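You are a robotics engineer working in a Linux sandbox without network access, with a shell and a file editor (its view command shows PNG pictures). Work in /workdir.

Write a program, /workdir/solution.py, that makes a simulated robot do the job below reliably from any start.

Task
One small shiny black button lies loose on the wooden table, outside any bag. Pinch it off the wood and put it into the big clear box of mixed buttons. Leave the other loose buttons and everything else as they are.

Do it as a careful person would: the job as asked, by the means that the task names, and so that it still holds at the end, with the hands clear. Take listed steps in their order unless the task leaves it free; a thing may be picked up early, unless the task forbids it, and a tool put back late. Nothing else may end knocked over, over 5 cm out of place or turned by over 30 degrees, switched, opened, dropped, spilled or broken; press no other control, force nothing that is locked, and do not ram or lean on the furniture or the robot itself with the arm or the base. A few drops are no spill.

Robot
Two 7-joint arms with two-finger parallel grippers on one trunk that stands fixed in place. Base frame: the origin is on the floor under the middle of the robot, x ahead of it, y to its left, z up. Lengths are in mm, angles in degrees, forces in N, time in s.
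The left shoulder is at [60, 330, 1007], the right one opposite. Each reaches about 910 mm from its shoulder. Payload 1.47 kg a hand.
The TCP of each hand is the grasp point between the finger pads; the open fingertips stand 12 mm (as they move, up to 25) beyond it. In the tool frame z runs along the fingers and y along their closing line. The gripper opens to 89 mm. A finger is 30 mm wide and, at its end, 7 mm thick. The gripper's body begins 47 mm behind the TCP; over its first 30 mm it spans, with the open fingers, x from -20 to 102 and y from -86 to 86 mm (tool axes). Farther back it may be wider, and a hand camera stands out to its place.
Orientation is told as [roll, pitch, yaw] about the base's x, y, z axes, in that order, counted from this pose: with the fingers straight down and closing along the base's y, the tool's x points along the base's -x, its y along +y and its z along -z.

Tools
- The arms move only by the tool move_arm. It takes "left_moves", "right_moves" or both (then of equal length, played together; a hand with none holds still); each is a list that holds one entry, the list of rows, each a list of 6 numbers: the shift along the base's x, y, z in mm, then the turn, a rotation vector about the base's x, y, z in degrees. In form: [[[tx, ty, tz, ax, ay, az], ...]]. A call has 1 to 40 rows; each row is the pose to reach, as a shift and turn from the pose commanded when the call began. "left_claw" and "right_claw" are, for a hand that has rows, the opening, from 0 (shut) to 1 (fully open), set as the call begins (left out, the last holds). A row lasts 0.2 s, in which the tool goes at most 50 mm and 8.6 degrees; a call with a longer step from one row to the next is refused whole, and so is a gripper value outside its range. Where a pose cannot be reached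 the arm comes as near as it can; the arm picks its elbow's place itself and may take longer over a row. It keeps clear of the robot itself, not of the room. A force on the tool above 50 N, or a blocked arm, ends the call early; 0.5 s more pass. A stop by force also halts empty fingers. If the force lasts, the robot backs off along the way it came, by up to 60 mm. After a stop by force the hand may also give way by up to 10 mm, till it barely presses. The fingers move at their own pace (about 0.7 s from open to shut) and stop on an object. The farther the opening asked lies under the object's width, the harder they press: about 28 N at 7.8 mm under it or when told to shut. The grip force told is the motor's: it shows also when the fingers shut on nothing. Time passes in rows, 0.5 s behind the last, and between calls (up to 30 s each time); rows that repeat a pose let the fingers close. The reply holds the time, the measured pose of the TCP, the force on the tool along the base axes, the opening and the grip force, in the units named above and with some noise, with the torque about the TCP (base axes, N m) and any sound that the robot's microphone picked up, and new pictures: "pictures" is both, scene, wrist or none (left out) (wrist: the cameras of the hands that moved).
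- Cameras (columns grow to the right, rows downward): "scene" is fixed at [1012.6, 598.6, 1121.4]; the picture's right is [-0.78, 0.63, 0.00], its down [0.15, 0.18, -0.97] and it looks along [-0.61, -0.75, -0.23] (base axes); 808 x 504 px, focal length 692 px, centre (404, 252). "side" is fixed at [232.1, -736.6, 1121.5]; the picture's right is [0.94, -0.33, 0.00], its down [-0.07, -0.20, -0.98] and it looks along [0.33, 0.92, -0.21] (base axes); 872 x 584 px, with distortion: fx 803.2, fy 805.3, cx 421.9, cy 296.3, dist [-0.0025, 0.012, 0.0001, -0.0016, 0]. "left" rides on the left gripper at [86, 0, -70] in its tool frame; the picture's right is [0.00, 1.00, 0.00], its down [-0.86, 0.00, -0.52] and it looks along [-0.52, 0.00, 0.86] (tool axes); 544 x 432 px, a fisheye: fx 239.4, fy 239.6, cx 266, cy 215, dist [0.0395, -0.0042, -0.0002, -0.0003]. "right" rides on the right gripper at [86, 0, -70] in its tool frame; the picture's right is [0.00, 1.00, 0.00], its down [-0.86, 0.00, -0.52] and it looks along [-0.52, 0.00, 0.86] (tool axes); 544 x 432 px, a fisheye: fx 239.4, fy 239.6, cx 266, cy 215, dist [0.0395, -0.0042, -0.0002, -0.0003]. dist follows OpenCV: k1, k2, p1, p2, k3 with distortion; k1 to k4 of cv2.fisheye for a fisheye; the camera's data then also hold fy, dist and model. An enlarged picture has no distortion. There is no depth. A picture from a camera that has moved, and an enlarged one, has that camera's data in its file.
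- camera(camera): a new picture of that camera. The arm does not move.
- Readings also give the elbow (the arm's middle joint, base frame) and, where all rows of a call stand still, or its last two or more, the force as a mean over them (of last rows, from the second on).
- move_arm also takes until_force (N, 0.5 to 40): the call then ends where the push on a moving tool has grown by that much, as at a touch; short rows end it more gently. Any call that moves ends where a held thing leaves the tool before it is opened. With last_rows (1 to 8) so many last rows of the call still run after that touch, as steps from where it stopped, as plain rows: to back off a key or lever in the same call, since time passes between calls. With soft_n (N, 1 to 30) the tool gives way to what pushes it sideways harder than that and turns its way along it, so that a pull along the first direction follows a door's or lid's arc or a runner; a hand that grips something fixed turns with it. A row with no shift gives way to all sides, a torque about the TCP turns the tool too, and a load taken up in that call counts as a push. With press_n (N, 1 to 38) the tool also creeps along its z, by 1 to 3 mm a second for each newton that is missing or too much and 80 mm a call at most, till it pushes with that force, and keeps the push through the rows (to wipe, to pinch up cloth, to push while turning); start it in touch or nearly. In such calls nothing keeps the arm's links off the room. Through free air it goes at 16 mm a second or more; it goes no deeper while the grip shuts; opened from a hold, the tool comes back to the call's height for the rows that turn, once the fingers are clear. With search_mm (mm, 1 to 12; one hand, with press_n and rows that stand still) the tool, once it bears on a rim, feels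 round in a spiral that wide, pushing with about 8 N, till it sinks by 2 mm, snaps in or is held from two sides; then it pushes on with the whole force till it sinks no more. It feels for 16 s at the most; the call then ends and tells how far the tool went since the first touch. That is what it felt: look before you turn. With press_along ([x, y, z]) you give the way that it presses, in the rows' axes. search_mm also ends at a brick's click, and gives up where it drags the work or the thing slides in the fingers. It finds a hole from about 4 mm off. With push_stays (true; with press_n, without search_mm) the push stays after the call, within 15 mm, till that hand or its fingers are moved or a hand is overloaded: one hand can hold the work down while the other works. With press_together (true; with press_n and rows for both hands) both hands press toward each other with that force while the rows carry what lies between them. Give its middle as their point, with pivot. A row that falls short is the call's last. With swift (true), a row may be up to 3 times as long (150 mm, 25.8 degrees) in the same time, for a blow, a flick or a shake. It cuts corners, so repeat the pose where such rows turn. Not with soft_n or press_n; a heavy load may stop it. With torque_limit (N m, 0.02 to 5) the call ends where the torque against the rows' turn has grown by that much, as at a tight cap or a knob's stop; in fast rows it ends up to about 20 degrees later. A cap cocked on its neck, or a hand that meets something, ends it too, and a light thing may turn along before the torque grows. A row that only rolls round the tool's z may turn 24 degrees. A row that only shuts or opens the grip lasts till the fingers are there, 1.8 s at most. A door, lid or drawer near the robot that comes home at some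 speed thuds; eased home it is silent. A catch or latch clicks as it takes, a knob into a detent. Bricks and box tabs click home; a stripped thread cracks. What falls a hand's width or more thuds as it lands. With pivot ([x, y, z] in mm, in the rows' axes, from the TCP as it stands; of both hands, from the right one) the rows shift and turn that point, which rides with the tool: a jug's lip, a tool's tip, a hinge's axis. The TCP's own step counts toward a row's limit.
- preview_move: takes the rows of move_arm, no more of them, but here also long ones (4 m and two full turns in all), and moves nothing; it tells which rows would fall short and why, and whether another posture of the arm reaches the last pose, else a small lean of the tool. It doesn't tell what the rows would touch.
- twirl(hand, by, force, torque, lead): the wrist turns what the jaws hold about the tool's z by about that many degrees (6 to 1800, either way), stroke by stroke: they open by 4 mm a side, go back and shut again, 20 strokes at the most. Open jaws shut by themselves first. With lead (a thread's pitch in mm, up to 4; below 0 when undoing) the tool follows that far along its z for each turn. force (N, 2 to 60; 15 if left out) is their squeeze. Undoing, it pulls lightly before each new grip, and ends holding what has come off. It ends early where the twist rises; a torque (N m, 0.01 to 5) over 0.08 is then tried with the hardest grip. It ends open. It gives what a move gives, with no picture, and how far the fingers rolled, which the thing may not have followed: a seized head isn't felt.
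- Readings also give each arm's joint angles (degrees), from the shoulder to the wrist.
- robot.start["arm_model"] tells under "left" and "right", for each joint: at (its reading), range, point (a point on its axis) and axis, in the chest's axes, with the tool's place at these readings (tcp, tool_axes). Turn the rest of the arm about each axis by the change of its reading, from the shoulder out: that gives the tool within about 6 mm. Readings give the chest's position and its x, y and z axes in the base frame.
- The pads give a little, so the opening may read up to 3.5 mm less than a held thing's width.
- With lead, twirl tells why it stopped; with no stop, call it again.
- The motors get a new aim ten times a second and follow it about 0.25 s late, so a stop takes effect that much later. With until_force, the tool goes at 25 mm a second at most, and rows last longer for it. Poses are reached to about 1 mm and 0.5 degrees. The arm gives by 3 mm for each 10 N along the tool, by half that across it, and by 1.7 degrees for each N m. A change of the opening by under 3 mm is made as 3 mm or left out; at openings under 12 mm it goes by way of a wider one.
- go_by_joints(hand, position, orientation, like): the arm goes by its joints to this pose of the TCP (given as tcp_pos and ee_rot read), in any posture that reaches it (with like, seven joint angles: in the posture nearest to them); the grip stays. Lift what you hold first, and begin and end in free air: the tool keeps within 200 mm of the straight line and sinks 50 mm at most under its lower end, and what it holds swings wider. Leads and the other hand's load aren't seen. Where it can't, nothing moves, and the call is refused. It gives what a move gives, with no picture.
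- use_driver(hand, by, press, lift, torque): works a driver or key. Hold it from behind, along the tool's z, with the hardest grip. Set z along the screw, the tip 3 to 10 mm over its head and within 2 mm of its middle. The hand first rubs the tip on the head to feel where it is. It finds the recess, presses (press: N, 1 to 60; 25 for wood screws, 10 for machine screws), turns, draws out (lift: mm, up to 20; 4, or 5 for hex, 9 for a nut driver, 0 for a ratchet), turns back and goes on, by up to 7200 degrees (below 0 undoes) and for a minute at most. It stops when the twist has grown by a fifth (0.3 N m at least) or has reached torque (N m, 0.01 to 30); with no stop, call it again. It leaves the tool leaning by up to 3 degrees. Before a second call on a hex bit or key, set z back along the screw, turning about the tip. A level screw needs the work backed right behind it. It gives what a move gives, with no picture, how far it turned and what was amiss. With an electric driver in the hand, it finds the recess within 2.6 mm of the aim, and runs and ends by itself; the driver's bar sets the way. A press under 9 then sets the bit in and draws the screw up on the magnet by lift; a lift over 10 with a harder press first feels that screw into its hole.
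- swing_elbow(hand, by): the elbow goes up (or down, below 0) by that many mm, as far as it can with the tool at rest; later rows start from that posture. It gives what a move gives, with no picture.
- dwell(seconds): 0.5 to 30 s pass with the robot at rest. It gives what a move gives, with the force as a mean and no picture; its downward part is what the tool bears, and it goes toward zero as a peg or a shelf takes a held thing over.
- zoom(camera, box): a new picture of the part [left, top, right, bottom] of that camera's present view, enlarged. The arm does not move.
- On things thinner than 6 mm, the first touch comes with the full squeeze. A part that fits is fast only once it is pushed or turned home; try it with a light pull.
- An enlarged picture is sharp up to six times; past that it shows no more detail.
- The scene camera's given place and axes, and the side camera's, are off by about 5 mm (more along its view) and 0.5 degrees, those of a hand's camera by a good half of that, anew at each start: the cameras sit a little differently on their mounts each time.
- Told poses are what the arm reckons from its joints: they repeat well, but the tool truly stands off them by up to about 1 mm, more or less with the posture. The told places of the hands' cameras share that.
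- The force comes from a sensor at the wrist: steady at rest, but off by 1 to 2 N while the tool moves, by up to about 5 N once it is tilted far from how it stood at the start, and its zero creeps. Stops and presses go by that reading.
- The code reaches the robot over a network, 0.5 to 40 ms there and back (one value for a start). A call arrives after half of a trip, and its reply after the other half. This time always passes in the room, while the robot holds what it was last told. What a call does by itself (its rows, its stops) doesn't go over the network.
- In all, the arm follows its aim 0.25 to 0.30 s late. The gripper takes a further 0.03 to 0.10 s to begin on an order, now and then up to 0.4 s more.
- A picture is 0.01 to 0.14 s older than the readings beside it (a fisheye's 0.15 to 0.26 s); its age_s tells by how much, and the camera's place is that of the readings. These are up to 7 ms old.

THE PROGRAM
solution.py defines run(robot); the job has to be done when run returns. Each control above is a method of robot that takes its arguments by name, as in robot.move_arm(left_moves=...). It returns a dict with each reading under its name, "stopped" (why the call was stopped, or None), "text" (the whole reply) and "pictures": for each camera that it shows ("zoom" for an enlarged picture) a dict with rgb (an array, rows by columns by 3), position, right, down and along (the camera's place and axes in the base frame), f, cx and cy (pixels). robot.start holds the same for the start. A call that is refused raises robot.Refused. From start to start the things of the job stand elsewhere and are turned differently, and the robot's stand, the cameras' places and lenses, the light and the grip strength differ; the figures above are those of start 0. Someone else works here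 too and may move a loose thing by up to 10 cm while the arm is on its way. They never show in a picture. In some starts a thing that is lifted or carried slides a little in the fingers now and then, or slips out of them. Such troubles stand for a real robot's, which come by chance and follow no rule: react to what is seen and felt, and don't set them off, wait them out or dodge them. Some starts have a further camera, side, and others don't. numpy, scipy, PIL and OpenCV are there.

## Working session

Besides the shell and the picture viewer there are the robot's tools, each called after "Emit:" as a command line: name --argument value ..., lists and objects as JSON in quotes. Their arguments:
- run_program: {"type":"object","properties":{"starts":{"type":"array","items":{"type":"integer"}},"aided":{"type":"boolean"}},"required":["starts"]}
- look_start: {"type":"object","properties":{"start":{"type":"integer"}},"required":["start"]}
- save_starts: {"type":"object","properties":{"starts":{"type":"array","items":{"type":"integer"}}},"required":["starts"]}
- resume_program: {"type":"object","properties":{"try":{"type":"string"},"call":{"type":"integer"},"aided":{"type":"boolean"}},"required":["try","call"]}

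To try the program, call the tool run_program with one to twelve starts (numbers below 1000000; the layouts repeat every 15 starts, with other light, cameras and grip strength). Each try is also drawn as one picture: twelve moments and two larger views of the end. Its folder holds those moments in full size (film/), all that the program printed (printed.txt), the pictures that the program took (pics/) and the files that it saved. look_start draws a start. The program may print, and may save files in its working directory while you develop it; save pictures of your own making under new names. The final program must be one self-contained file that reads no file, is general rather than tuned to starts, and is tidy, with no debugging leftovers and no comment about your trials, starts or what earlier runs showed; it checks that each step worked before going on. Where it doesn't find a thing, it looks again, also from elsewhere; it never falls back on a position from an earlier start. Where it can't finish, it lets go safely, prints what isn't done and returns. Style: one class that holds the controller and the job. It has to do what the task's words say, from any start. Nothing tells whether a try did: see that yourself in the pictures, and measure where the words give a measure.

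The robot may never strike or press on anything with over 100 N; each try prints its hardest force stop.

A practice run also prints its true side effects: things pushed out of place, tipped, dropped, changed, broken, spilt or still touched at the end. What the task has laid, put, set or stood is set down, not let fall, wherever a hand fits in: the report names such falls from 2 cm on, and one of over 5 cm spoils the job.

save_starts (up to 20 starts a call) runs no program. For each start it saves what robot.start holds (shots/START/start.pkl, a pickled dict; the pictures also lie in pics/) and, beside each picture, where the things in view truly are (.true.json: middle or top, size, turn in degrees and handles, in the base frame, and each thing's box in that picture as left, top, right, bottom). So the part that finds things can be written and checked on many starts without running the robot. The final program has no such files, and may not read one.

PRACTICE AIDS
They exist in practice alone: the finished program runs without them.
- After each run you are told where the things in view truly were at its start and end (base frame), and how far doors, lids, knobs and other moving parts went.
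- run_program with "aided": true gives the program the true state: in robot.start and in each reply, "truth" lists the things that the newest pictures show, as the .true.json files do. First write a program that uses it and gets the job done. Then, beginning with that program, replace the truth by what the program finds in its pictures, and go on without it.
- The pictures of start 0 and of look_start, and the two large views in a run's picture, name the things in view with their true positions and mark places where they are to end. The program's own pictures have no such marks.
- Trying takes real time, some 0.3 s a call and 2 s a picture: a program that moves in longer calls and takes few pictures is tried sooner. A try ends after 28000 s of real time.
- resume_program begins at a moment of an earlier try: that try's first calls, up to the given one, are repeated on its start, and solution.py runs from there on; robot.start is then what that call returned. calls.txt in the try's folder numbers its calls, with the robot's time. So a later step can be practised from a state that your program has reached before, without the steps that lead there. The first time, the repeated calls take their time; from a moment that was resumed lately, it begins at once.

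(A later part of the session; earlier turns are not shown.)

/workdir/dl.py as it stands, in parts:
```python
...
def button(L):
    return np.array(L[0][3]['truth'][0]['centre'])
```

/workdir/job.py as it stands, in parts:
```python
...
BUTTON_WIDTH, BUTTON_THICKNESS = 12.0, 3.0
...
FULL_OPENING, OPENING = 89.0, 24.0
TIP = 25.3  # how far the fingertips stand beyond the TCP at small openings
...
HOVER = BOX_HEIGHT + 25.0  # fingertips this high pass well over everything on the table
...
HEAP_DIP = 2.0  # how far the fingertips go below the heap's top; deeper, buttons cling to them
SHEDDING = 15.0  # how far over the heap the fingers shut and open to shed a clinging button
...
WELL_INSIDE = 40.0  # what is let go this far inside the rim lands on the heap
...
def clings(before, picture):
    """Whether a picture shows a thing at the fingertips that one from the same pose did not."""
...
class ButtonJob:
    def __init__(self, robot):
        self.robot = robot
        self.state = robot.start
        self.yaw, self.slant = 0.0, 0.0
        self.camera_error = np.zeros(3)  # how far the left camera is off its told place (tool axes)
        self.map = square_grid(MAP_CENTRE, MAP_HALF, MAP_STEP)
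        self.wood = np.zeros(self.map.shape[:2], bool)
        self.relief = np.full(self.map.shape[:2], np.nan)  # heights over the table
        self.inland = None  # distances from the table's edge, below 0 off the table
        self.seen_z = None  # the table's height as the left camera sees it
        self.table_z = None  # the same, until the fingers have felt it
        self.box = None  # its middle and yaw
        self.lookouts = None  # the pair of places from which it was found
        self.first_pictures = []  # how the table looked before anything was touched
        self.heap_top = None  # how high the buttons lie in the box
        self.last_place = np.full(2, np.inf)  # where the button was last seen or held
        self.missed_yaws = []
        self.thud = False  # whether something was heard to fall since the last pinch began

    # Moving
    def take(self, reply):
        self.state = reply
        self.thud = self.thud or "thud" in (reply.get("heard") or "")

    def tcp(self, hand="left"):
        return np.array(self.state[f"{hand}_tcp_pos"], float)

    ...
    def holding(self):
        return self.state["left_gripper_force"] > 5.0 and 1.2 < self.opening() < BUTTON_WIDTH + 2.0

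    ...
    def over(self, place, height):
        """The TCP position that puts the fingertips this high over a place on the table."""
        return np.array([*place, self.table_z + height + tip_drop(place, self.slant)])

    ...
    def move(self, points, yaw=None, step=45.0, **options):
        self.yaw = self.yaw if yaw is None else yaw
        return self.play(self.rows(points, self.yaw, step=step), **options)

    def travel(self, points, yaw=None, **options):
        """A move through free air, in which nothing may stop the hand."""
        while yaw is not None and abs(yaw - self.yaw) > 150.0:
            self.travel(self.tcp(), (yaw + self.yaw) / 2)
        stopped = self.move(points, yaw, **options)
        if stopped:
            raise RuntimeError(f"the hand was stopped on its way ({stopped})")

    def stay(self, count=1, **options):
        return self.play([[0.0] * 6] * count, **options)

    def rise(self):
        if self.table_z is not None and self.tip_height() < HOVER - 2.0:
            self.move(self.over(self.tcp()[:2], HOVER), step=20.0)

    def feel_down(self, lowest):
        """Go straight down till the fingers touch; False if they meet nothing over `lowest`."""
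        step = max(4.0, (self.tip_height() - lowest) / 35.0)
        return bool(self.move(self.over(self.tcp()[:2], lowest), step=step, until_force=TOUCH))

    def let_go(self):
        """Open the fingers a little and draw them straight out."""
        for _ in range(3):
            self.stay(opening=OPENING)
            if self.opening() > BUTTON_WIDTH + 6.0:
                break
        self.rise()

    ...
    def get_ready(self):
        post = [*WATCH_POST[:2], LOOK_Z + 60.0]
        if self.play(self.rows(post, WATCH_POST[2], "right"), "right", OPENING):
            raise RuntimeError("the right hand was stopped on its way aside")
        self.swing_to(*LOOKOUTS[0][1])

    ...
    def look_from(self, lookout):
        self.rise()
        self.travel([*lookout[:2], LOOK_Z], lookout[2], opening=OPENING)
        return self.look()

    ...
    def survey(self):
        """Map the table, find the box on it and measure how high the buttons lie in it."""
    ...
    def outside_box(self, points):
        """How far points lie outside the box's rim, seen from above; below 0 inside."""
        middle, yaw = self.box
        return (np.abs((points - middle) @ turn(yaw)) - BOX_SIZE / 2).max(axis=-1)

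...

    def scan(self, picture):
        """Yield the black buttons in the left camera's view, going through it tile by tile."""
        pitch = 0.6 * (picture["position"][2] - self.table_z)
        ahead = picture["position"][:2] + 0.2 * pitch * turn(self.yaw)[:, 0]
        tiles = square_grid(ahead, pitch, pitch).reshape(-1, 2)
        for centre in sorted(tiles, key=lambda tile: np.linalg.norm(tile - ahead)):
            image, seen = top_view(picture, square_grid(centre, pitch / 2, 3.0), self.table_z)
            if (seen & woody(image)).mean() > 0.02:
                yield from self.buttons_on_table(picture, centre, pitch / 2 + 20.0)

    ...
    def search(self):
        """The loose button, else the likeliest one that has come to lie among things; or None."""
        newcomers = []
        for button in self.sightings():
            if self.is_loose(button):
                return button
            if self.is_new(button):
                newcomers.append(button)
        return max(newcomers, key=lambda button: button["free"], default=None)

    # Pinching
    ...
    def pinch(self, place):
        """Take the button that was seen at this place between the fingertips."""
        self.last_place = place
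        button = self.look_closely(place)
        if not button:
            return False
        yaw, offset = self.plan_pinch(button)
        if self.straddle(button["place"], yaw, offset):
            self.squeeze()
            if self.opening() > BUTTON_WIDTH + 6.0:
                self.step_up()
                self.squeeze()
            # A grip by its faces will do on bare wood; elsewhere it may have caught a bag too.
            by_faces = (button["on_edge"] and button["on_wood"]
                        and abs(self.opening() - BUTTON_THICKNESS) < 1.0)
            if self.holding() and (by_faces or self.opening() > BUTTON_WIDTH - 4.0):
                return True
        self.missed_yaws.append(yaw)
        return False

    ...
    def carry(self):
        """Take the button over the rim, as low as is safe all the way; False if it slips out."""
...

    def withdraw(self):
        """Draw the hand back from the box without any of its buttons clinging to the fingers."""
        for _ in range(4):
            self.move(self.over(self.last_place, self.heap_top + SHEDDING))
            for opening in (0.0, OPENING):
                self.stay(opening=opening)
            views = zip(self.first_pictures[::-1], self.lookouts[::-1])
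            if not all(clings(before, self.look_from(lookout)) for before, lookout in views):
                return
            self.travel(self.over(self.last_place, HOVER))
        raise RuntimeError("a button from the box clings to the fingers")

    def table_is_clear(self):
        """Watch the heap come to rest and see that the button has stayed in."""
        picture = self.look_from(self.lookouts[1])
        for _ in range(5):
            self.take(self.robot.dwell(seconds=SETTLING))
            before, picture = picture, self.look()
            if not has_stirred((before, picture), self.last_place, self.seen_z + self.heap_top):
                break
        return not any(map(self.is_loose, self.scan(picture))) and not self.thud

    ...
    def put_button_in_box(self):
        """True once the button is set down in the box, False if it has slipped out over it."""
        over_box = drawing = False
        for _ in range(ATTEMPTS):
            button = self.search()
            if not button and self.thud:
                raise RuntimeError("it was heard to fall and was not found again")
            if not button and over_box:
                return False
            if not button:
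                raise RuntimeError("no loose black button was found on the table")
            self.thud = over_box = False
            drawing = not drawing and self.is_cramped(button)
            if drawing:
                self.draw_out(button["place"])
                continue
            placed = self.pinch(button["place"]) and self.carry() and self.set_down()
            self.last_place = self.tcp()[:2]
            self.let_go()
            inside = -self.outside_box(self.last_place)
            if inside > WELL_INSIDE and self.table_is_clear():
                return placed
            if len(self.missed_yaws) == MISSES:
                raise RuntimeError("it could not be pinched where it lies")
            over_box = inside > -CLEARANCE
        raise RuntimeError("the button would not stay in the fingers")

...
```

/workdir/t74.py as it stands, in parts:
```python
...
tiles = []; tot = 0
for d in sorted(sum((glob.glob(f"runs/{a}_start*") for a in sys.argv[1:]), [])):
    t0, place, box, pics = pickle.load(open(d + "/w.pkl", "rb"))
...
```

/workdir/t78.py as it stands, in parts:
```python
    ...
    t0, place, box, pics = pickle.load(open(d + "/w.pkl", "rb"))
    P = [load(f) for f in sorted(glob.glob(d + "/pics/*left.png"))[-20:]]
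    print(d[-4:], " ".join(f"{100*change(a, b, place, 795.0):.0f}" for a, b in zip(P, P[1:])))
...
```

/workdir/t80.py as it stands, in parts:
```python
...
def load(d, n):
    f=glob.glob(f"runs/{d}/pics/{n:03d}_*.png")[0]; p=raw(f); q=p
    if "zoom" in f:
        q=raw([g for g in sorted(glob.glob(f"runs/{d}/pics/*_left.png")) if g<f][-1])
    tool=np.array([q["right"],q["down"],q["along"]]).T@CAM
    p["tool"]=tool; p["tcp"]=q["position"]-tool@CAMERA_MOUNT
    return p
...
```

View /workdir/v/m.png

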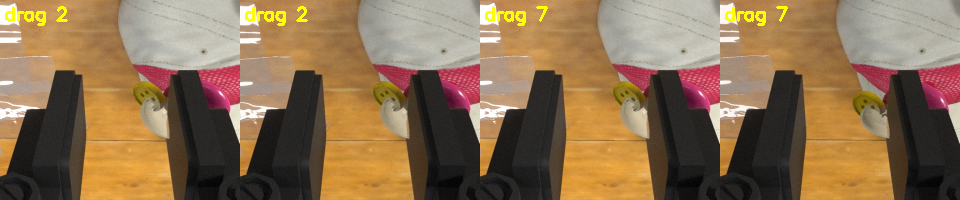

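```bash
cd /workdir; python3 - <<'E'
s=open("job.py").read()
def rep(a,b):
    global s
    assert s.count(a)==1,(s.count(a),a); s=s.replace(a,b)
a=s.index("    def withdraw(self):"); b=s.index("    def table_is_clear")
s=s[:a]+'''    def withdraw(self):
        """Draw the hand back from the box without any of its buttons clinging to the fingers."""
        for _ in range(4):
            self.travel(self.over(self.last_place, HOVER))
            self.feel_down(self.heap_top + SHEDDING)
            for opening in (0.0, OPENING):
                self.stay(opening=opening)
            views = zip(self.first_pictures[::-1], self.lookouts[::-1])
            if not all(clings(before, self.look_from(lookout)) for before, lookout in views):
                return
        print("Not done: a button from the box clings to the fingers and would not come off.")

'''+s[b:]
rep('''            if inside > WELL_INSIDE and self.table_is_clear():
                return placed
''','''            if inside > WELL_INSIDE:
                self.withdraw()
                if self.table_is_clear():
                    return placed
''')
rep('''        self.missed_yaws = []
''','''        self.missed_yaws = []
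        self.false_leads = []  # places where a closer look showed no button
''')
rep('''        return max(newcomers, key=lambda button: button["free"], default=None)
''','''        return max(newcomers, key=self.likelihood, default=None)
''')
rep('''    def scan(self, picture):''','''    def likelihood(self, button):
        """A rank for a doubtful button: higher if it lies free, lower if it has misled before."""
        gaps = [np.linalg.norm(button["place"] - place) for place in self.false_leads]
        return button["free"] - sum(gap < BUTTON_WIDTH for gap in gaps)

    def scan(self, picture):''')
rep('''        if not button:
            return False
        yaw, offset''','''        if not button:
            self.false_leads.append(place)
            return False
        yaw, offset''')
open("job.py","w").write(s)
E
cp job.py job_v15.py; cp job.py solution.py; awk 'length>100' job.py; python3 -c "import job"; python3 -m pyflakes job.py 2>&1 | head; diff job_v14.py job.py | grep -c '^[<>]'
```

```text
python3.13: No module named pyflakes
43
```

Emit:
run_program --starts '[272,273,274,275,276,277,278,279,280,281,282,283]'

```text
start 272: the program ran to its end; ended at 86 s after 60 calls; force stops 0; side effects: none; picture: runs/095_start272/film.png
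truly, at the start (base frame, mm): small button middle [536.0, 95.0, 741.0], turned 137.0 degrees; button box middle [722.0, -71.0, 779.0], turned -44.0 degrees; large button middle [608.0, 43.0, 742.0], turned 52.0 degrees; baseball cap middle [578.0, 316.0, 768.0]; large button middle [625.0, 71.0, 742.0], turned 12.0 degrees; zip bag middle [581.0, 124.0, 740.0]; large button middle [652.0, 87.0, 742.0], turned -28.0 degrees
truly, at the end (base frame, mm): small button middle [685.0, -67.0, 792.0], turned 129.0 degrees; button box middle [722.0, -71.0, 779.0], turned -44.0 degrees; zip bag middle [581.0, 124.0, 740.0]; baseball cap middle [578.0, 316.0, 768.0]; large button middle [625.0, 71.0, 742.0], turned 12.0 degrees; large button middle [608.0, 43.0, 742.0], turned 52.0 degrees; large button middle [652.0, 87.0, 742.0], turned -28.0 degrees; small button middle [692.0, 108.0, 741.0], turned 79.0 degrees; zip bag middle [720.0, 133.0, 741.0]; zip bag middle [752.0, 191.0, 740.0]; zip bag middle [752.0, 209.0, 741.0]; zip bag middle [776.0, 124.0, 743.0]; zip bag middle [784.0, 235.0, 742.0]; large button middle [778.0, 39.0, 742.0], turned 110.0 degrees; bag of large cream buttons middle [822.0, 83.0, 753.0], turned -45.0 degrees; bag of a few white buttons middle [803.0, 285.0, 743.0], turned -45.0 degrees
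Done: the black button is set down in the box.

start 273: the program ran to its end; ended at 83 s after 54 calls; force stops 0; side effects: none; picture: runs/095_start273/film.png
truly, at the start (base frame, mm): small button middle [439.0, 176.0, 741.0], turned 110.0 degrees; button box middle [687.0, -35.0, 779.0], turned -44.0 degrees; baseball cap middle [542.0, 352.0, 768.0]; zip bag middle [546.0, 160.0, 740.0]; large button middle [590.0, 107.0, 742.0], turned 12.0 degrees; large button middle [573.0, 79.0, 742.0], turned 52.0 degrees; large button middle [616.0, 122.0, 742.0], turned -28.0 degrees; small button middle [656.0, 144.0, 741.0], turned 79.0 degrees; zip bag middle [685.0, 169.0, 741.0]
truly, at the end (base frame, mm): small button middle [649.0, -29.0, 794.0], turned -125.0 degrees; button box middle [687.0, -35.0, 779.0], turned -44.0 degrees; zip bag middle [546.0, 160.0, 740.0]; large button middle [590.0, 107.0, 742.0], turned 12.0 degrees; large button middle [573.0, 79.0, 742.0], turned 52.0 degrees; large button middle [616.0, 122.0, 742.0], turned -28.0 degrees; small button middle [656.0, 144.0, 741.0], turned 79.0 degrees; baseball cap middle [542.0, 352.0, 768.0]; zip bag middle [685.0, 169.0, 741.0]; zip bag middle [716.0, 227.0, 740.0]; zip bag middle [716.0, 244.0, 741.0]; zip bag middle [741.0, 159.0, 743.0]; large button middle [743.0, 75.0, 742.0], turned 110.0 degrees; bag of large cream buttons middle [787.0, 119.0, 753.0], turned -45.0 degrees; zip bag middle [748.0, 271.0, 742.0]; bag of blue buttons middle [804.0, 152.0, 746.0], turned -45.0 degrees
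Done: the black button is set down in the box.

start 274: the program ran to its end; ended at 98 s after 58 calls; force stops 0; side effects: none; picture: runs/095_start274/film.png
truly, at the start (base frame, mm): small button middle [474.0, 209.0, 741.0], turned -42.0 degrees; button box middle [722.0, -70.0, 779.0], turned -44.0 degrees; baseball cap middle [577.0, 317.0, 768.0]; zip bag middle [581.0, 124.0, 740.0]
truly, at the end (base frame, mm): small button middle [674.0, -56.0, 791.0], turned -42.0 degrees; button box middle [722.0, -70.0, 779.0], turned -44.0 degrees; zip bag middle [581.0, 124.0, 740.0]; baseball cap middle [577.0, 317.0, 768.0]; large button middle [625.0, 71.0, 742.0], turned 12.0 degrees; large button middle [608.0, 44.0, 742.0], turned 52.0 degrees; large button middle [652.0, 87.0, 742.0], turned -28.0 degrees; small button middle [692.0, 109.0, 741.0], turned 79.0 degrees; zip bag middle [720.0, 133.0, 741.0]; zip bag middle [752.0, 191.0, 740.0]; zip bag middle [752.0, 209.0, 741.0]; zip bag middle [776.0, 124.0, 743.0]; zip bag middle [783.0, 235.0, 742.0]; large button middle [778.0, 40.0, 742.0], turned 110.0 degrees; bag of large cream buttons middle [822.0, 84.0, 753.0], turned -45.0 degrees; bag of a few white buttons middle [802.0, 285.0, 743.0], turned -45.0 degrees
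Done: the black button is set down in the box.

start 275: the program ran to its end; ended at 82 s after 54 calls; force stops 0; side effects: none; picture: runs/095_start275/film.png
truly, at the start (base frame, mm): small button middle [415.0, 275.0, 741.0], turned 134.0 degrees; button box middle [722.0, 0.0, 779.0], turned -44.0 degrees
truly, at the end (base frame, mm): small button middle [685.0, 5.0, 793.0], turned 169.0 degrees; button box middle [722.0, 0.0, 779.0], turned -44.0 degrees; zip bag middle [581.0, 195.0, 740.0]; large button middle [608.0, 114.0, 742.0], turned 52.0 degrees; large button middle [625.0, 142.0, 742.0], turned 12.0 degrees; large button middle [652.0, 158.0, 742.0], turned -28.0 degrees; small button middle [692.0, 179.0, 741.0], turned 79.0 degrees; baseball cap middle [577.0, 387.0, 768.0]; zip bag middle [720.0, 204.0, 741.0]; zip bag middle [776.0, 195.0, 743.0]; zip bag middle [752.0, 262.0, 740.0]; large button middle [778.0, 110.0, 742.0], turned 110.0 degrees; zip bag middle [752.0, 280.0, 741.0]; bag of large cream buttons middle [822.0, 154.0, 753.0], turned -45.0 degrees; zip bag middle [783.0, 306.0, 742.0]; bag of blue buttons middle [839.0, 188.0, 746.0], turned -45.0 degrees
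Done: the black button is set down in the box.

start 276: the program ran to its end; ended at 231 s after 195 calls; force stops 0; side effects: none; picture: runs/095_start276/film.png
truly, at the start (base frame, mm): small button middle [641.0, 251.0, 741.0], turned 159.0 degrees; button box middle [687.0, -35.0, 779.0], turned -44.0 degrees; baseball cap middle [542.0, 352.0, 768.0]; zip bag middle [546.0, 160.0, 740.0]; large button middle [590.0, 107.0, 742.0], turned 12.0 degrees; large button middle [573.0, 79.0, 742.0], turned 52.0 degrees; large button middle [616.0, 122.0, 742.0], turned -28.0 degrees
truly, at the end (base frame, mm): small button middle [655.0, -29.0, 794.0], turned 159.0 degrees; button box middle [687.0, -35.0, 779.0], turned -44.0 degrees; zip bag middle [546.0, 160.0, 740.0]; large button middle [590.0, 107.0, 742.0], turned 12.0 degrees; large button middle [573.0, 79.0, 742.0], turned 52.0 degrees; large button middle [616.0, 122.0, 742.0], turned -28.0 degrees; small button middle [656.0, 144.0, 741.0], turned 79.0 degrees; baseball cap middle [542.0, 352.0, 768.0]; zip bag middle [685.0, 169.0, 741.0]; zip bag middle [716.0, 227.0, 740.0]; zip bag middle [717.0, 244.0, 741.0]; zip bag middle [741.0, 159.0, 743.0]; large button middle [743.0, 75.0, 742.0], turned 110.0 degrees; bag of large cream buttons middle [787.0, 119.0, 753.0], turned -45.0 degrees; zip bag middle [748.0, 271.0, 742.0]; bag of blue buttons middle [804.0, 152.0, 746.0], turned -45.0 degrees
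Done: the black button is set down in the box.

start 277: the program ran to its end; ended at 84 s after 60 calls; force stops 0; side effects: none; picture: runs/095_start277/film.png
truly, at the start (base frame, mm): small button middle [407.0, 207.0, 741.0], turned -171.0 degrees; button box middle [722.0, -70.0, 779.0], turned -44.0 degrees; baseball cap middle [577.0, 317.0, 768.0]; large button middle [608.0, 44.0, 742.0], turned 52.0 degrees
truly, at the end (base frame, mm): small button middle [685.0, -84.0, 782.0], turned 136.0 degrees; button box middle [722.0, -70.0, 779.0], turned -44.0 degrees; zip bag middle [581.0, 124.0, 740.0]; baseball cap middle [577.0, 317.0, 768.0]; large button middle [625.0, 71.0, 742.0], turned 12.0 degrees; large button middle [608.0, 44.0, 742.0], turned 52.0 degrees; large button middle [652.0, 87.0, 742.0], turned -28.0 degrees; small button middle [692.0, 109.0, 741.0], turned 79.0 degrees; zip bag middle [720.0, 133.0, 741.0]; zip bag middle [752.0, 191.0, 740.0]; zip bag middle [752.0, 209.0, 741.0]; zip bag middle [776.0, 124.0, 743.0]; zip bag middle [783.0, 235.0, 742.0]; large button middle [778.0, 40.0, 742.0], turned 110.0 degrees; bag of large cream buttons middle [822.0, 84.0, 753.0], turned -45.0 degrees; bag of a few white buttons middle [802.0, 285.0, 743.0], turned -45.0 degrees
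Done: the black button is set down in the box.

start 278: the program ran to its end; ended at 90 s after 59 calls; force stops 0; side effects: none; picture: runs/095_start278/film.png
truly, at the start (base frame, mm): small button middle [450.0, 275.0, 741.0], turned -94.0 degrees; button box middle [722.0, 0.0, 779.0], turned -44.0 degrees
truly, at the end (base frame, mm): small button middle [685.0, 8.0, 792.0], turned 138.0 degrees; button box middle [722.0, 0.0, 779.0], turned -44.0 degrees; zip bag middle [581.0, 195.0, 740.0]; large button middle [608.0, 114.0, 742.0], turned 52.0 degrees; large button middle [625.0, 142.0, 742.0], turned 12.0 degrees; large button middle [652.0, 157.0, 742.0], turned -28.0 degrees; small button middle [692.0, 179.0, 741.0], turned 79.0 degrees; baseball cap middle [578.0, 387.0, 768.0]; zip bag middle [720.0, 204.0, 741.0]; zip bag middle [776.0, 194.0, 743.0]; zip bag middle [752.0, 262.0, 740.0]; large button middle [778.0, 110.0, 742.0], turned 110.0 degrees; zip bag middle [752.0, 279.0, 741.0]; bag of large cream buttons middle [822.0, 154.0, 753.0], turned -45.0 degrees; zip bag middle [784.0, 306.0, 742.0]; bag of blue buttons middle [839.0, 187.0, 746.0], turned -45.0 degrees
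Done: the black button is set down in the box.

start 279: the program ran to its end; ended at 82 s after 55 calls; force stops 0; side effects: none; picture: runs/095_start279/film.png
truly, at the start (base frame, mm): small button middle [421.0, 159.0, 741.0], turned 60.0 degrees; button box middle [722.0, -70.0, 779.0], turned -44.0 degrees; baseball cap middle [577.0, 317.0, 768.0]; zip bag middle [581.0, 124.0, 740.0]; large button middle [625.0, 71.0, 742.0], turned 12.0 degrees; large button middle [608.0, 44.0, 742.0], turned 52.0 degrees; large button middle [652.0, 87.0, 742.0], turned -28.0 degrees; small button middle [692.0, 109.0, 741.0], turned 79.0 degrees; zip bag middle [720.0, 133.0, 741.0]; zip bag middle [752.0, 209.0, 741.0]; zip bag middle [752.0, 191.0, 740.0]
truly, at the end (base frame, mm): small button middle [685.0, -87.0, 781.0], turned -73.0 degrees; button box middle [722.0, -70.0, 779.0], turned -44.0 degrees; zip bag middle [581.0, 124.0, 740.0]; baseball cap middle [577.0, 317.0, 768.0]; large button middle [625.0, 71.0, 742.0], turned 12.0 degrees; large button middle [608.0, 44.0, 742.0], turned 52.0 degrees; large button middle [652.0, 87.0, 742.0], turned -28.0 degrees; small button middle [692.0, 109.0, 741.0], turned 79.0 degrees; zip bag middle [720.0, 133.0, 741.0]; zip bag middle [752.0, 191.0, 740.0]; zip bag middle [752.0, 209.0, 741.0]; zip bag middle [776.0, 124.0, 743.0]; zip bag middle [783.0, 235.0, 742.0]; large button middle [778.0, 40.0, 742.0], turned 110.0 degrees; bag of large cream buttons middle [822.0, 84.0, 753.0], turned -45.0 degrees; bag of a few white buttons middle [802.0, 285.0, 743.0], turned -45.0 degrees
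Done: the black button is set down in the box.

start 280: the program ran to its end; ended at 70 s after 54 calls; force stops 0; side effects: small button was let fall 3 cm into its place; picture: runs/095_start280/film.png
truly, at the start (base frame, mm): small button middle [428.0, 274.0, 741.0], turned 79.0 degrees; button box middle [722.0, 0.0, 779.0], turned -44.0 degrees; baseball cap middle [577.0, 387.0, 768.0]; large button middle [608.0, 114.0, 742.0], turned 52.0 degrees; large button middle [625.0, 142.0, 742.0], turned 12.0 degrees; zip bag middle [581.0, 195.0, 740.0]
truly, at the end (base frame, mm): small button middle [666.0, 17.0, 784.0], turned 103.0 degrees; button box middle [722.0, 0.0, 779.0], turned -44.0 degrees; zip bag middle [581.0, 195.0, 740.0]; large button middle [608.0, 114.0, 742.0], turned 52.0 degrees; large button middle [625.0, 142.0, 742.0], turned 12.0 degrees; large button middle [652.0, 158.0, 742.0], turned -28.0 degrees; small button middle [692.0, 179.0, 741.0], turned 79.0 degrees; baseball cap middle [577.0, 387.0, 768.0]; zip bag middle [720.0, 204.0, 741.0]; zip bag middle [776.0, 195.0, 743.0]; zip bag middle [752.0, 262.0, 740.0]; large button middle [778.0, 110.0, 742.0], turned 110.0 degrees; zip bag middle [752.0, 280.0, 741.0]; bag of large cream buttons middle [822.0, 154.0, 753.0], turned -45.0 degrees; zip bag middle [783.0, 306.0, 742.0]; bag of blue buttons middle [839.0, 188.0, 746.0], turned -45.0 degrees
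Not set down: the black button slipped out over the box. It is nowhere on the table, so it should lie in the box.

start 281: the program ran to its end; ended at 127 s after 147 calls; force stops 0; side effects: button black on the floor; picture: runs/095_start281/film.png
truly, at the start (base frame, mm): small button middle [455.0, 189.0, 741.0], turned 50.0 degrees; button box middle [722.0, -71.0, 779.0], turned -44.0 degrees; baseball cap middle [578.0, 316.0, 768.0]; zip bag middle [581.0, 124.0, 740.0]; large button middle [625.0, 71.0, 742.0], turned 12.0 degrees; large button middle [608.0, 43.0, 742.0], turned 52.0 degrees; large button middle [652.0, 87.0, 742.0], turned -28.0 degrees; small button middle [692.0, 108.0, 741.0], turned 79.0 degrees
truly, at the end (base frame, mm): small button middle [423.0, 99.0, 1.0], turned -64.0 degrees; button box middle [722.0, -71.0, 779.0], turned -44.0 degrees; large button middle [608.0, 43.0, 742.0], turned 52.0 degrees; large button middle [625.0, 71.0, 742.0], turned 12.0 degrees; zip bag middle [581.0, 124.0, 740.0]; large button middle [652.0, 87.0, 742.0], turned -28.0 degrees; small button middle [692.0, 108.0, 741.0], turned 79.0 degrees; zip bag middle [720.0, 133.0, 741.0]; large button middle [778.0, 39.0, 742.0], turned 110.0 degrees; baseball cap middle [578.0, 316.0, 768.0]; zip bag middle [776.0, 124.0, 743.0]; bag of large cream buttons middle [822.0, 83.0, 753.0], turned -45.0 degrees; zip bag middle [752.0, 191.0, 740.0]; zip bag middle [752.0, 209.0, 741.0]
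Not done: the black button is not set down in the box, since it was heard to fall and was not found again.

start 282: the program ran to its end; ended at 94 s after 58 calls; force stops 0; side effects: small button was let fall 2 cm into its place; picture: runs/095_start282/film.png
truly, at the start (base frame, mm): small button middle [538.0, 53.0, 741.0], turned -79.0 degrees; button box middle [722.0, -70.0, 779.0], turned -44.0 degrees; large button middle [608.0, 44.0, 742.0], turned 52.0 degrees; zip bag middle [581.0, 124.0, 740.0]; baseball cap middle [577.0, 317.0, 768.0]; large button middle [625.0, 71.0, 742.0], turned 12.0 degrees
truly, at the end (base frame, mm): small button middle [693.0, -73.0, 793.0], turned -125.0 degrees; button box middle [722.0, -70.0, 779.0], turned -44.0 degrees; zip bag middle [581.0, 124.0, 740.0]; baseball cap middle [577.0, 317.0, 768.0]; large button middle [625.0, 71.0, 742.0], turned 12.0 degrees; large button middle [608.0, 44.0, 742.0], turned 52.0 degrees; large button middle [652.0, 87.0, 742.0], turned -28.0 degrees; small button middle [692.0, 109.0, 741.0], turned 79.0 degrees; zip bag middle [720.0, 133.0, 741.0]; zip bag middle [752.0, 191.0, 740.0]; zip bag middle [752.0, 209.0, 741.0]; zip bag middle [776.0, 124.0, 743.0]; zip bag middle [783.0, 235.0, 742.0]; large button middle [778.0, 40.0, 742.0], turned 110.0 degrees; bag of large cream buttons middle [822.0, 84.0, 753.0], turned -45.0 degrees; bag of a few white buttons middle [802.0, 285.0, 743.0], turned -45.0 degrees
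Done: the black button is set down in the box.

start 283: the program ran to its end; ended at 82 s after 55 calls; force stops 0; side effects: none; picture: runs/095_start283/film.png
truly, at the start (base frame, mm): small button middle [401.0, 169.0, 741.0], turned -130.0 degrees; button box middle [687.0, -106.0, 779.0], turned -44.0 degrees; baseball cap middle [542.0, 281.0, 768.0]; zip bag middle [546.0, 89.0, 740.0]; large button middle [590.0, 36.0, 742.0], turned 12.0 degrees; large button middle [573.0, 8.0, 742.0], turned 52.0 degrees; large button middle [616.0, 52.0, 742.0], turned -28.0 degrees; small button middle [656.0, 73.0, 741.0], turned 79.0 degrees; zip bag middle [685.0, 98.0, 741.0]
truly, at the end (base frame, mm): small button middle [652.0, -98.0, 793.0], turned -149.0 degrees; button box middle [687.0, -106.0, 779.0], turned -44.0 degrees; baseball cap middle [542.0, 281.0, 768.0]; zip bag middle [546.0, 89.0, 740.0]; large button middle [590.0, 36.0, 742.0], turned 12.0 degrees; large button middle [616.0, 52.0, 742.0], turned -28.0 degrees; large button middle [573.0, 8.0, 742.0], turned 52.0 degrees; small button middle [656.0, 73.0, 741.0], turned 79.0 degrees; zip bag middle [685.0, 98.0, 741.0]; zip bag middle [716.0, 174.0, 741.0]; zip bag middle [716.0, 156.0, 740.0]; zip bag middle [741.0, 89.0, 743.0]; zip bag middle [748.0, 200.0, 742.0]; bag of a few white buttons middle [767.0, 250.0, 743.0], turned -45.0 degrees; large button middle [743.0, 4.0, 742.0], turned 110.0 degrees; bag of large cream buttons middle [787.0, 48.0, 753.0], turned -45.0 degrees
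Done: the black button is set down in the box.
```

```bash
cd /workdir; cat > tips.py <<'E'
from t80 import *
import sys
ims = []
for d in sorted(sum((glob.glob(f"runs/{a}_start*") for a in sys.argv[1:]), [])):
    fs = sorted(glob.glob(d + "/pics/*left.png")); f = fs[-1]
    im = cv2.imread(f)[205:305, 206:326].copy(); cv2.putText(im, d.split("start")[1], (2, 12), 0, .45, (0, 255, 255), 1); ims.append(im)
while len(ims) % 12: ims.append(ims[0] * 0)
cv2.imwrite("v/tips.png", np.vstack([np.hstack(ims[i:i+12]) for i in range(0, len(ims), 12)]))
E
python3 tips.py 095; cat > tl.py <<'E'
import sys, glob
from t80 import *
d=sys.argv[1]; L=[l.split() for l in open(f"runs/{d}/calls.txt")]
out=[];prev=None
for l in L:
    k=l[3][:4]
    if k in("zoom","dwel"): continue
    out.append(f"{l[0]}:{l[1]}{k[0]}")
print(" ".join(out[:int(sys.argv[2])]))
print([(int(f.split('/')[-1][:3]), load(d,int(f.split('/')[-1][:3]))["tcp"].round().astype(int).tolist()) for f in sorted(glob.glob(f"runs/{d}/pics/*left.png"))[3:int(sys.argv[3])]])
E
python3 tl.py 095_start281 40 12
```

```text
1:3.7m 2:5.4g 3:6.6m 5:7.6c 6:8.9m 8:10.0c 10:16.3c 12:17.9m 14:19.0c 16:20.2m 17:26.4m 19:27.5c 21:28.3m 22:30.0m 24:31.1c 25:36.5m 27:37.6c 28:39.8m 29:41.0m 30:42.0m 32:55.5m 33:56.4m 34:57.1m 35:58.7m 36:59.9m 37:60.8m 38:61.7m 39:64.6m 41:65.7c 42:67.2m 44:68.2c 47:81.8c 50:95.4c 60:97.1c 69:99.7m 71:100.7c 80:103.0m 82:104.0c 91:106.8m 93:107.8c
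[(12, [530, 150, 1041]), (16, [518, 246, 870]), (22, [456, 187, 766]), (49, [531, 150, 1041]), (52, [530, 151, 1041]), (56, [530, 151, 1041]), (60, [530, 151, 1041]), (70, [530, 151, 1041]), (82, [650, 130, 1041])]
```

View /workdir/v/tips.png

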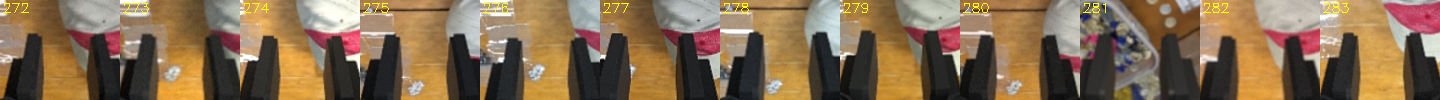

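```bash
cd /workdir; sed -n 28,52p runs/095_start281/calls.txt | tr '\n' ';'; cat > exp30.py <<'E'

def run(robot):
    j = ButtonJob(robot); j.yaw = 45.0; j.table_z = 740.0; log = []
    def note(t):
        c = [x["centre"] for x in j.state.get("truth", []) if x["name"] == "small button" and x["size"][0] == 12.0]
        log.append(f"{t}@{j.state['time_s']}:{[int(v) for v in c[0]] if c else None}{j.state.get('heard') or ''}")
    note("s"); print(j.tcp(), j.opening())
    for k in range(20):
        j.take(robot.dwell(seconds=0.5)); r = robot.camera(camera="left"); j.state["truth"] = r.get("truth", []); note("")
    print(" ".join(log))
    j.move([300.0, 620.0, 1150.0], 150.0)
E
cat job.py exp30.py > solution.py
```

```text
28 39.8 s move_arm;29 41.0 s move_arm;30 42.0 s move_arm;31 54.5 s dwell;32 55.5 s move_arm;33 56.4 s move_arm;34 57.1 s move_arm;35 58.7 s move_arm;36 59.9 s move_arm;37 60.8 s move_arm;38 61.7 s move_arm;39 64.6 s move_arm;40 65.7 s dwell;41 65.7 s camera;42 67.2 s move_arm;43 68.2 s dwell;44 68.2 s camera;45 80.8 s dwell;46 81.8 s dwell;47 81.8 s camera;48 94.3 s dwell;49 95.4 s dwell;50 95.4 s camera;51 95.4 s zoom;52 95.5 s zoom;
```

Emit:
resume_program --try "095_start281" --call 43 --aided true

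```text
start 281: the program ran to its end; ended at 93 s after 41 calls; force stops 0; side effects: button black on the floor; picture: runs/096_start281/film.png
truly, at the start (base frame, mm): small button middle [455.0, 189.0, 741.0], turned 50.0 degrees; button box middle [722.0, -71.0, 779.0], turned -44.0 degrees; baseball cap middle [578.0, 316.0, 768.0]; zip bag middle [581.0, 124.0, 740.0]; large button middle [625.0, 71.0, 742.0], turned 12.0 degrees; large button middle [608.0, 43.0, 742.0], turned 52.0 degrees; large button middle [652.0, 87.0, 742.0], turned -28.0 degrees; small button middle [692.0, 108.0, 741.0], turned 79.0 degrees
truly, at the end (base frame, mm): small button middle [423.0, 99.0, 1.0], turned -64.0 degrees; button box middle [722.0, -71.0, 779.0], turned -44.0 degrees
[ 529.9  150.5 1040.3] 24.1
s@68.2:[628, -70, 780] @69.2:[545, -70, 631]thud @70.3:[423, 99, 1]thud, thud @71.3:[423, 99, 1] @72.4:[423, 99, 1] @73.5:[423, 99, 1] @74.5:[423, 99, 1] @75.5:[423, 99, 1] @76.6:[423, 99, 1] @77.6:[423, 99, 1] @78.7:[423, 99, 1] @79.7:[423, 99, 1] @80.8:[423, 99, 1] @81.8:[423, 99, 1] @82.9:[423, 99, 1] @83.9:[423, 99, 1] @85.0:[423, 99, 1] @86.0:[423, 99, 1] @87.1:[423, 99, 1] @88.1:[423, 99, 1] @89.2:[423, 99, 1]
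```

```bash
cd /workdir; cat > exp30.py <<'E'

def run(robot):
    j = ButtonJob(robot); j.yaw = 45.0; j.table_z = 740.0; log = []
    def note(t):
        r = robot.camera(camera="left")
        c = [x["centre"] for x in r.get("truth", []) if x["name"] == "small button" and x["size"][0] == 12.0]
        log.append(f"{t}{j.state['time_s']}:{[int(v) for v in c[0]] if c else None}{j.state.get('heard') or ''}")
    note("s"); print(j.tcp(), j.opening())
    for k in range(30):
        j.take(robot.dwell(seconds=0.5)); note("")
    print(" ".join(log))
    j.move([j.tcp() + [0, 0, 80], [300.0, 620.0, 1150.0]], 150.0)
E
cat job.py exp30.py > solution.py
```

```text
(no output)
```

Emit:
resume_program --try "095_start281" --call 30 --aided true

```text
start 281: the program ran to its end; ended at 81 s after 62 calls; force stops 0; side effects: none; picture: runs/097_start281/film.png
truly, at the start (base frame, mm): small button middle [455.0, 189.0, 741.0], turned 50.0 degrees; button box middle [722.0, -71.0, 779.0], turned -44.0 degrees; baseball cap middle [578.0, 316.0, 768.0]; zip bag middle [581.0, 124.0, 740.0]; large button middle [625.0, 71.0, 742.0], turned 12.0 degrees; large button middle [608.0, 43.0, 742.0], turned 52.0 degrees; large button middle [652.0, 87.0, 742.0], turned -28.0 degrees; small button middle [692.0, 108.0, 741.0], turned 79.0 degrees
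truly, at the end (base frame, mm): small button middle [685.0, -77.0, 791.0], turned 103.0 degrees; button box middle [722.0, -71.0, 779.0], turned -44.0 degrees
[688.4 -73.8 839.9] 5.6
s42.0:[689, -74, 795] 43.0:[689, -74, 795] 44.1:[688, -74, 795] 45.1:[689, -74, 795] 46.2:[689, -74, 795] 47.2:[689, -74, 795] 48.3:[689, -74, 795] 49.3:[689, -74, 795] 50.4:[689, -74, 795] 51.4:[689, -74, 795] 52.5:[689, -74, 795] 53.5:[689, -74, 795] 54.6:[689, -74, 795] 55.6:[689, -74, 795] 56.7:[689, -74, 795] 57.7:[689, -74, 795] 58.8:[689, -74, 795] 59.8:[689, -74, 795] 60.9:[689, -74, 795] 61.9:[689, -74, 795] 63.0:[689, -74, 795] 64.0:[689, -74, 795] 65.0:[689, -74, 795] 66.1:[689, -74, 795] 67.2:[689, -74, 795] 68.2:[689, -74, 795] 69.2:[689, -74, 795] 70.3:[689, -74, 795] 71.3:[689, -74, 795] 72.4:[689, -74, 795] 73.4:[689, -74, 795]
```

```bash
cd /workdir; sed -i 's/range(30)/range(12)/' exp30.py; cat job.py exp30.py > solution.py
```

```text
(no output)
```

Emit:
resume_program --try "095_start281" --call 38 --aided true

```text
start 281: the program ran to its end; ended at 82 s after 26 calls; force stops 0; side effects: button black on the floor; picture: runs/098_start281/film.png
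truly, at the start (base frame, mm): small button middle [455.0, 189.0, 741.0], turned 50.0 degrees; button box middle [722.0, -71.0, 779.0], turned -44.0 degrees; baseball cap middle [578.0, 316.0, 768.0]; zip bag middle [581.0, 124.0, 740.0]; large button middle [625.0, 71.0, 742.0], turned 12.0 degrees; large button middle [608.0, 43.0, 742.0], turned 52.0 degrees; large button middle [652.0, 87.0, 742.0], turned -28.0 degrees; small button middle [692.0, 108.0, 741.0], turned 79.0 degrees
truly, at the end (base frame, mm): small button middle [423.0, 99.0, 1.0], turned -64.0 degrees; button box middle [722.0, -71.0, 779.0], turned -44.0 degrees
[688.4 -74.2 870.9] 24.1
s61.7:[671, -101, 797] 62.8:[671, -101, 796] 63.8:[671, -101, 796] 64.9:[658, -99, 810] 65.9:[625, -75, 791] 66.9:[626, -75, 791] 68.0:[626, -75, 790] 69.0:[608, -83, 849] 70.1:[423, 99, 1]thud, thud, thud 71.1:[423, 99, 1] 72.2:[423, 99, 1] 73.2:[423, 99, 1] 74.3:[423, 99, 1]
```

```bash
cd /workdir; sed -i 's/range(12)/range(16)/' exp30.py; cat job.py exp30.py > solution.py
```

```text
(no output)
```

Emit:
resume_program --try "095_start281" --call 33 --aided true

```text
start 281: the program ran to its end; ended at 81 s after 34 calls; force stops 0; side effects: button black was dropped, not set down; small button was let fall 5 cm into its place; picture: runs/099_start281/film.png
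truly, at the start (base frame, mm): small button middle [455.0, 189.0, 741.0], turned 50.0 degrees; button box middle [722.0, -71.0, 779.0], turned -44.0 degrees; baseball cap middle [578.0, 316.0, 768.0]; zip bag middle [581.0, 124.0, 740.0]; large button middle [625.0, 71.0, 742.0], turned 12.0 degrees; large button middle [608.0, 43.0, 742.0], turned 52.0 degrees; large button middle [652.0, 87.0, 742.0], turned -28.0 degrees; small button middle [692.0, 108.0, 741.0], turned 79.0 degrees
truly, at the end (base frame, mm): small button middle [669.0, -89.0, 795.0], turned -84.0 degrees; button box middle [722.0, -71.0, 779.0], turned -44.0 degrees
[688.6 -73.5 870.7] 23.4
s56.4:[671, -85, 799] 57.5:[671, -85, 798] 58.5:[673, -83, 846] 59.6:[670, -85, 799] 60.6:[670, -86, 799] 61.7:[670, -86, 799] 62.7:[670, -86, 799] 63.8:[670, -86, 799] 64.8:[669, -86, 799] 65.8:[669, -86, 799] 66.9:[669, -86, 799] 67.9:[669, -86, 799] 69.0:[669, -86, 799] 70.0:[669, -86, 799] 71.1:[669, -86, 799] 72.1:[669, -86, 799] 73.2:[669, -86, 799]
```

```bash
cd /workdir; cat > exp31.py <<'E'

class W(ButtonJob):
    def where(self):
        r = self.robot.camera(camera="left")
        c = [x["centre"] for x in r.get("truth", []) if x["name"] == "small button" and x["size"][0] == 12.0]
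        return np.array(c[0]) if c else self.b
    def watch(self, tag, n):
        d = []
        for k in range(n):
            if k: self.take(self.robot.dwell(seconds=0.5))
            b = self.where(); d.append(int(round(np.linalg.norm(b - self.b)))); self.b = b
        self.note += f" |{tag} " + ("-" if max(d) <= 1 else ",".join(str(v) if v > 1 else "" for v in d).rstrip(","))
    def set_down(self):
        self.feel_down(self.heap_top - HEAP_DIP)
        if not self.holding(): return False
        self.b = self.tcp() - [0, 0, TIP]; z0 = self.b[2]
        self.move(self.tcp() + [0.0, 0.0, BUTTON_THICKNESS + 1.0], opening=BUTTON_WIDTH + 5.0)
        self.stay(opening=BUTTON_WIDTH / 2); lid = self.tcp()
        self.watch("lid", 12); self.note += f" z{self.b[2] - z0:.0f}"
        self.move(self.tcp() + [0, 0, 15.0], step=3.0); self.rise(); self.watch("rise", 7)
        self.feel_down(self.heap_top + SHEDDING); self.stay(opening=0.0); self.stay(opening=OPENING); self.watch("shed", 5)
        self.stay(opening=6.0); self.move(lid, step=3.0); self.watch("down", 5)
        self.stay(opening=OPENING); self.rise(); self.watch("open", 7)
        return True
def run(robot):
    j = W(robot); j.note = ""; j.get_ready(); j.survey()
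    for _ in range(4):
        b = j.search()
        if not b: break
        ok = j.pinch(b["place"]) and j.carry() and j.set_down(); j.last_place = j.tcp()[:2]; j.let_go()
        if ok or j.outside_box(j.last_place) < 0: break
    print(j.heap_top, j.note)
    j.move([j.tcp() + [0, 0, 80], [300.0, 620.0, 1150.0]], 150.0)
E
cat job.py exp31.py > solution.py
```

```text
(no output)
```

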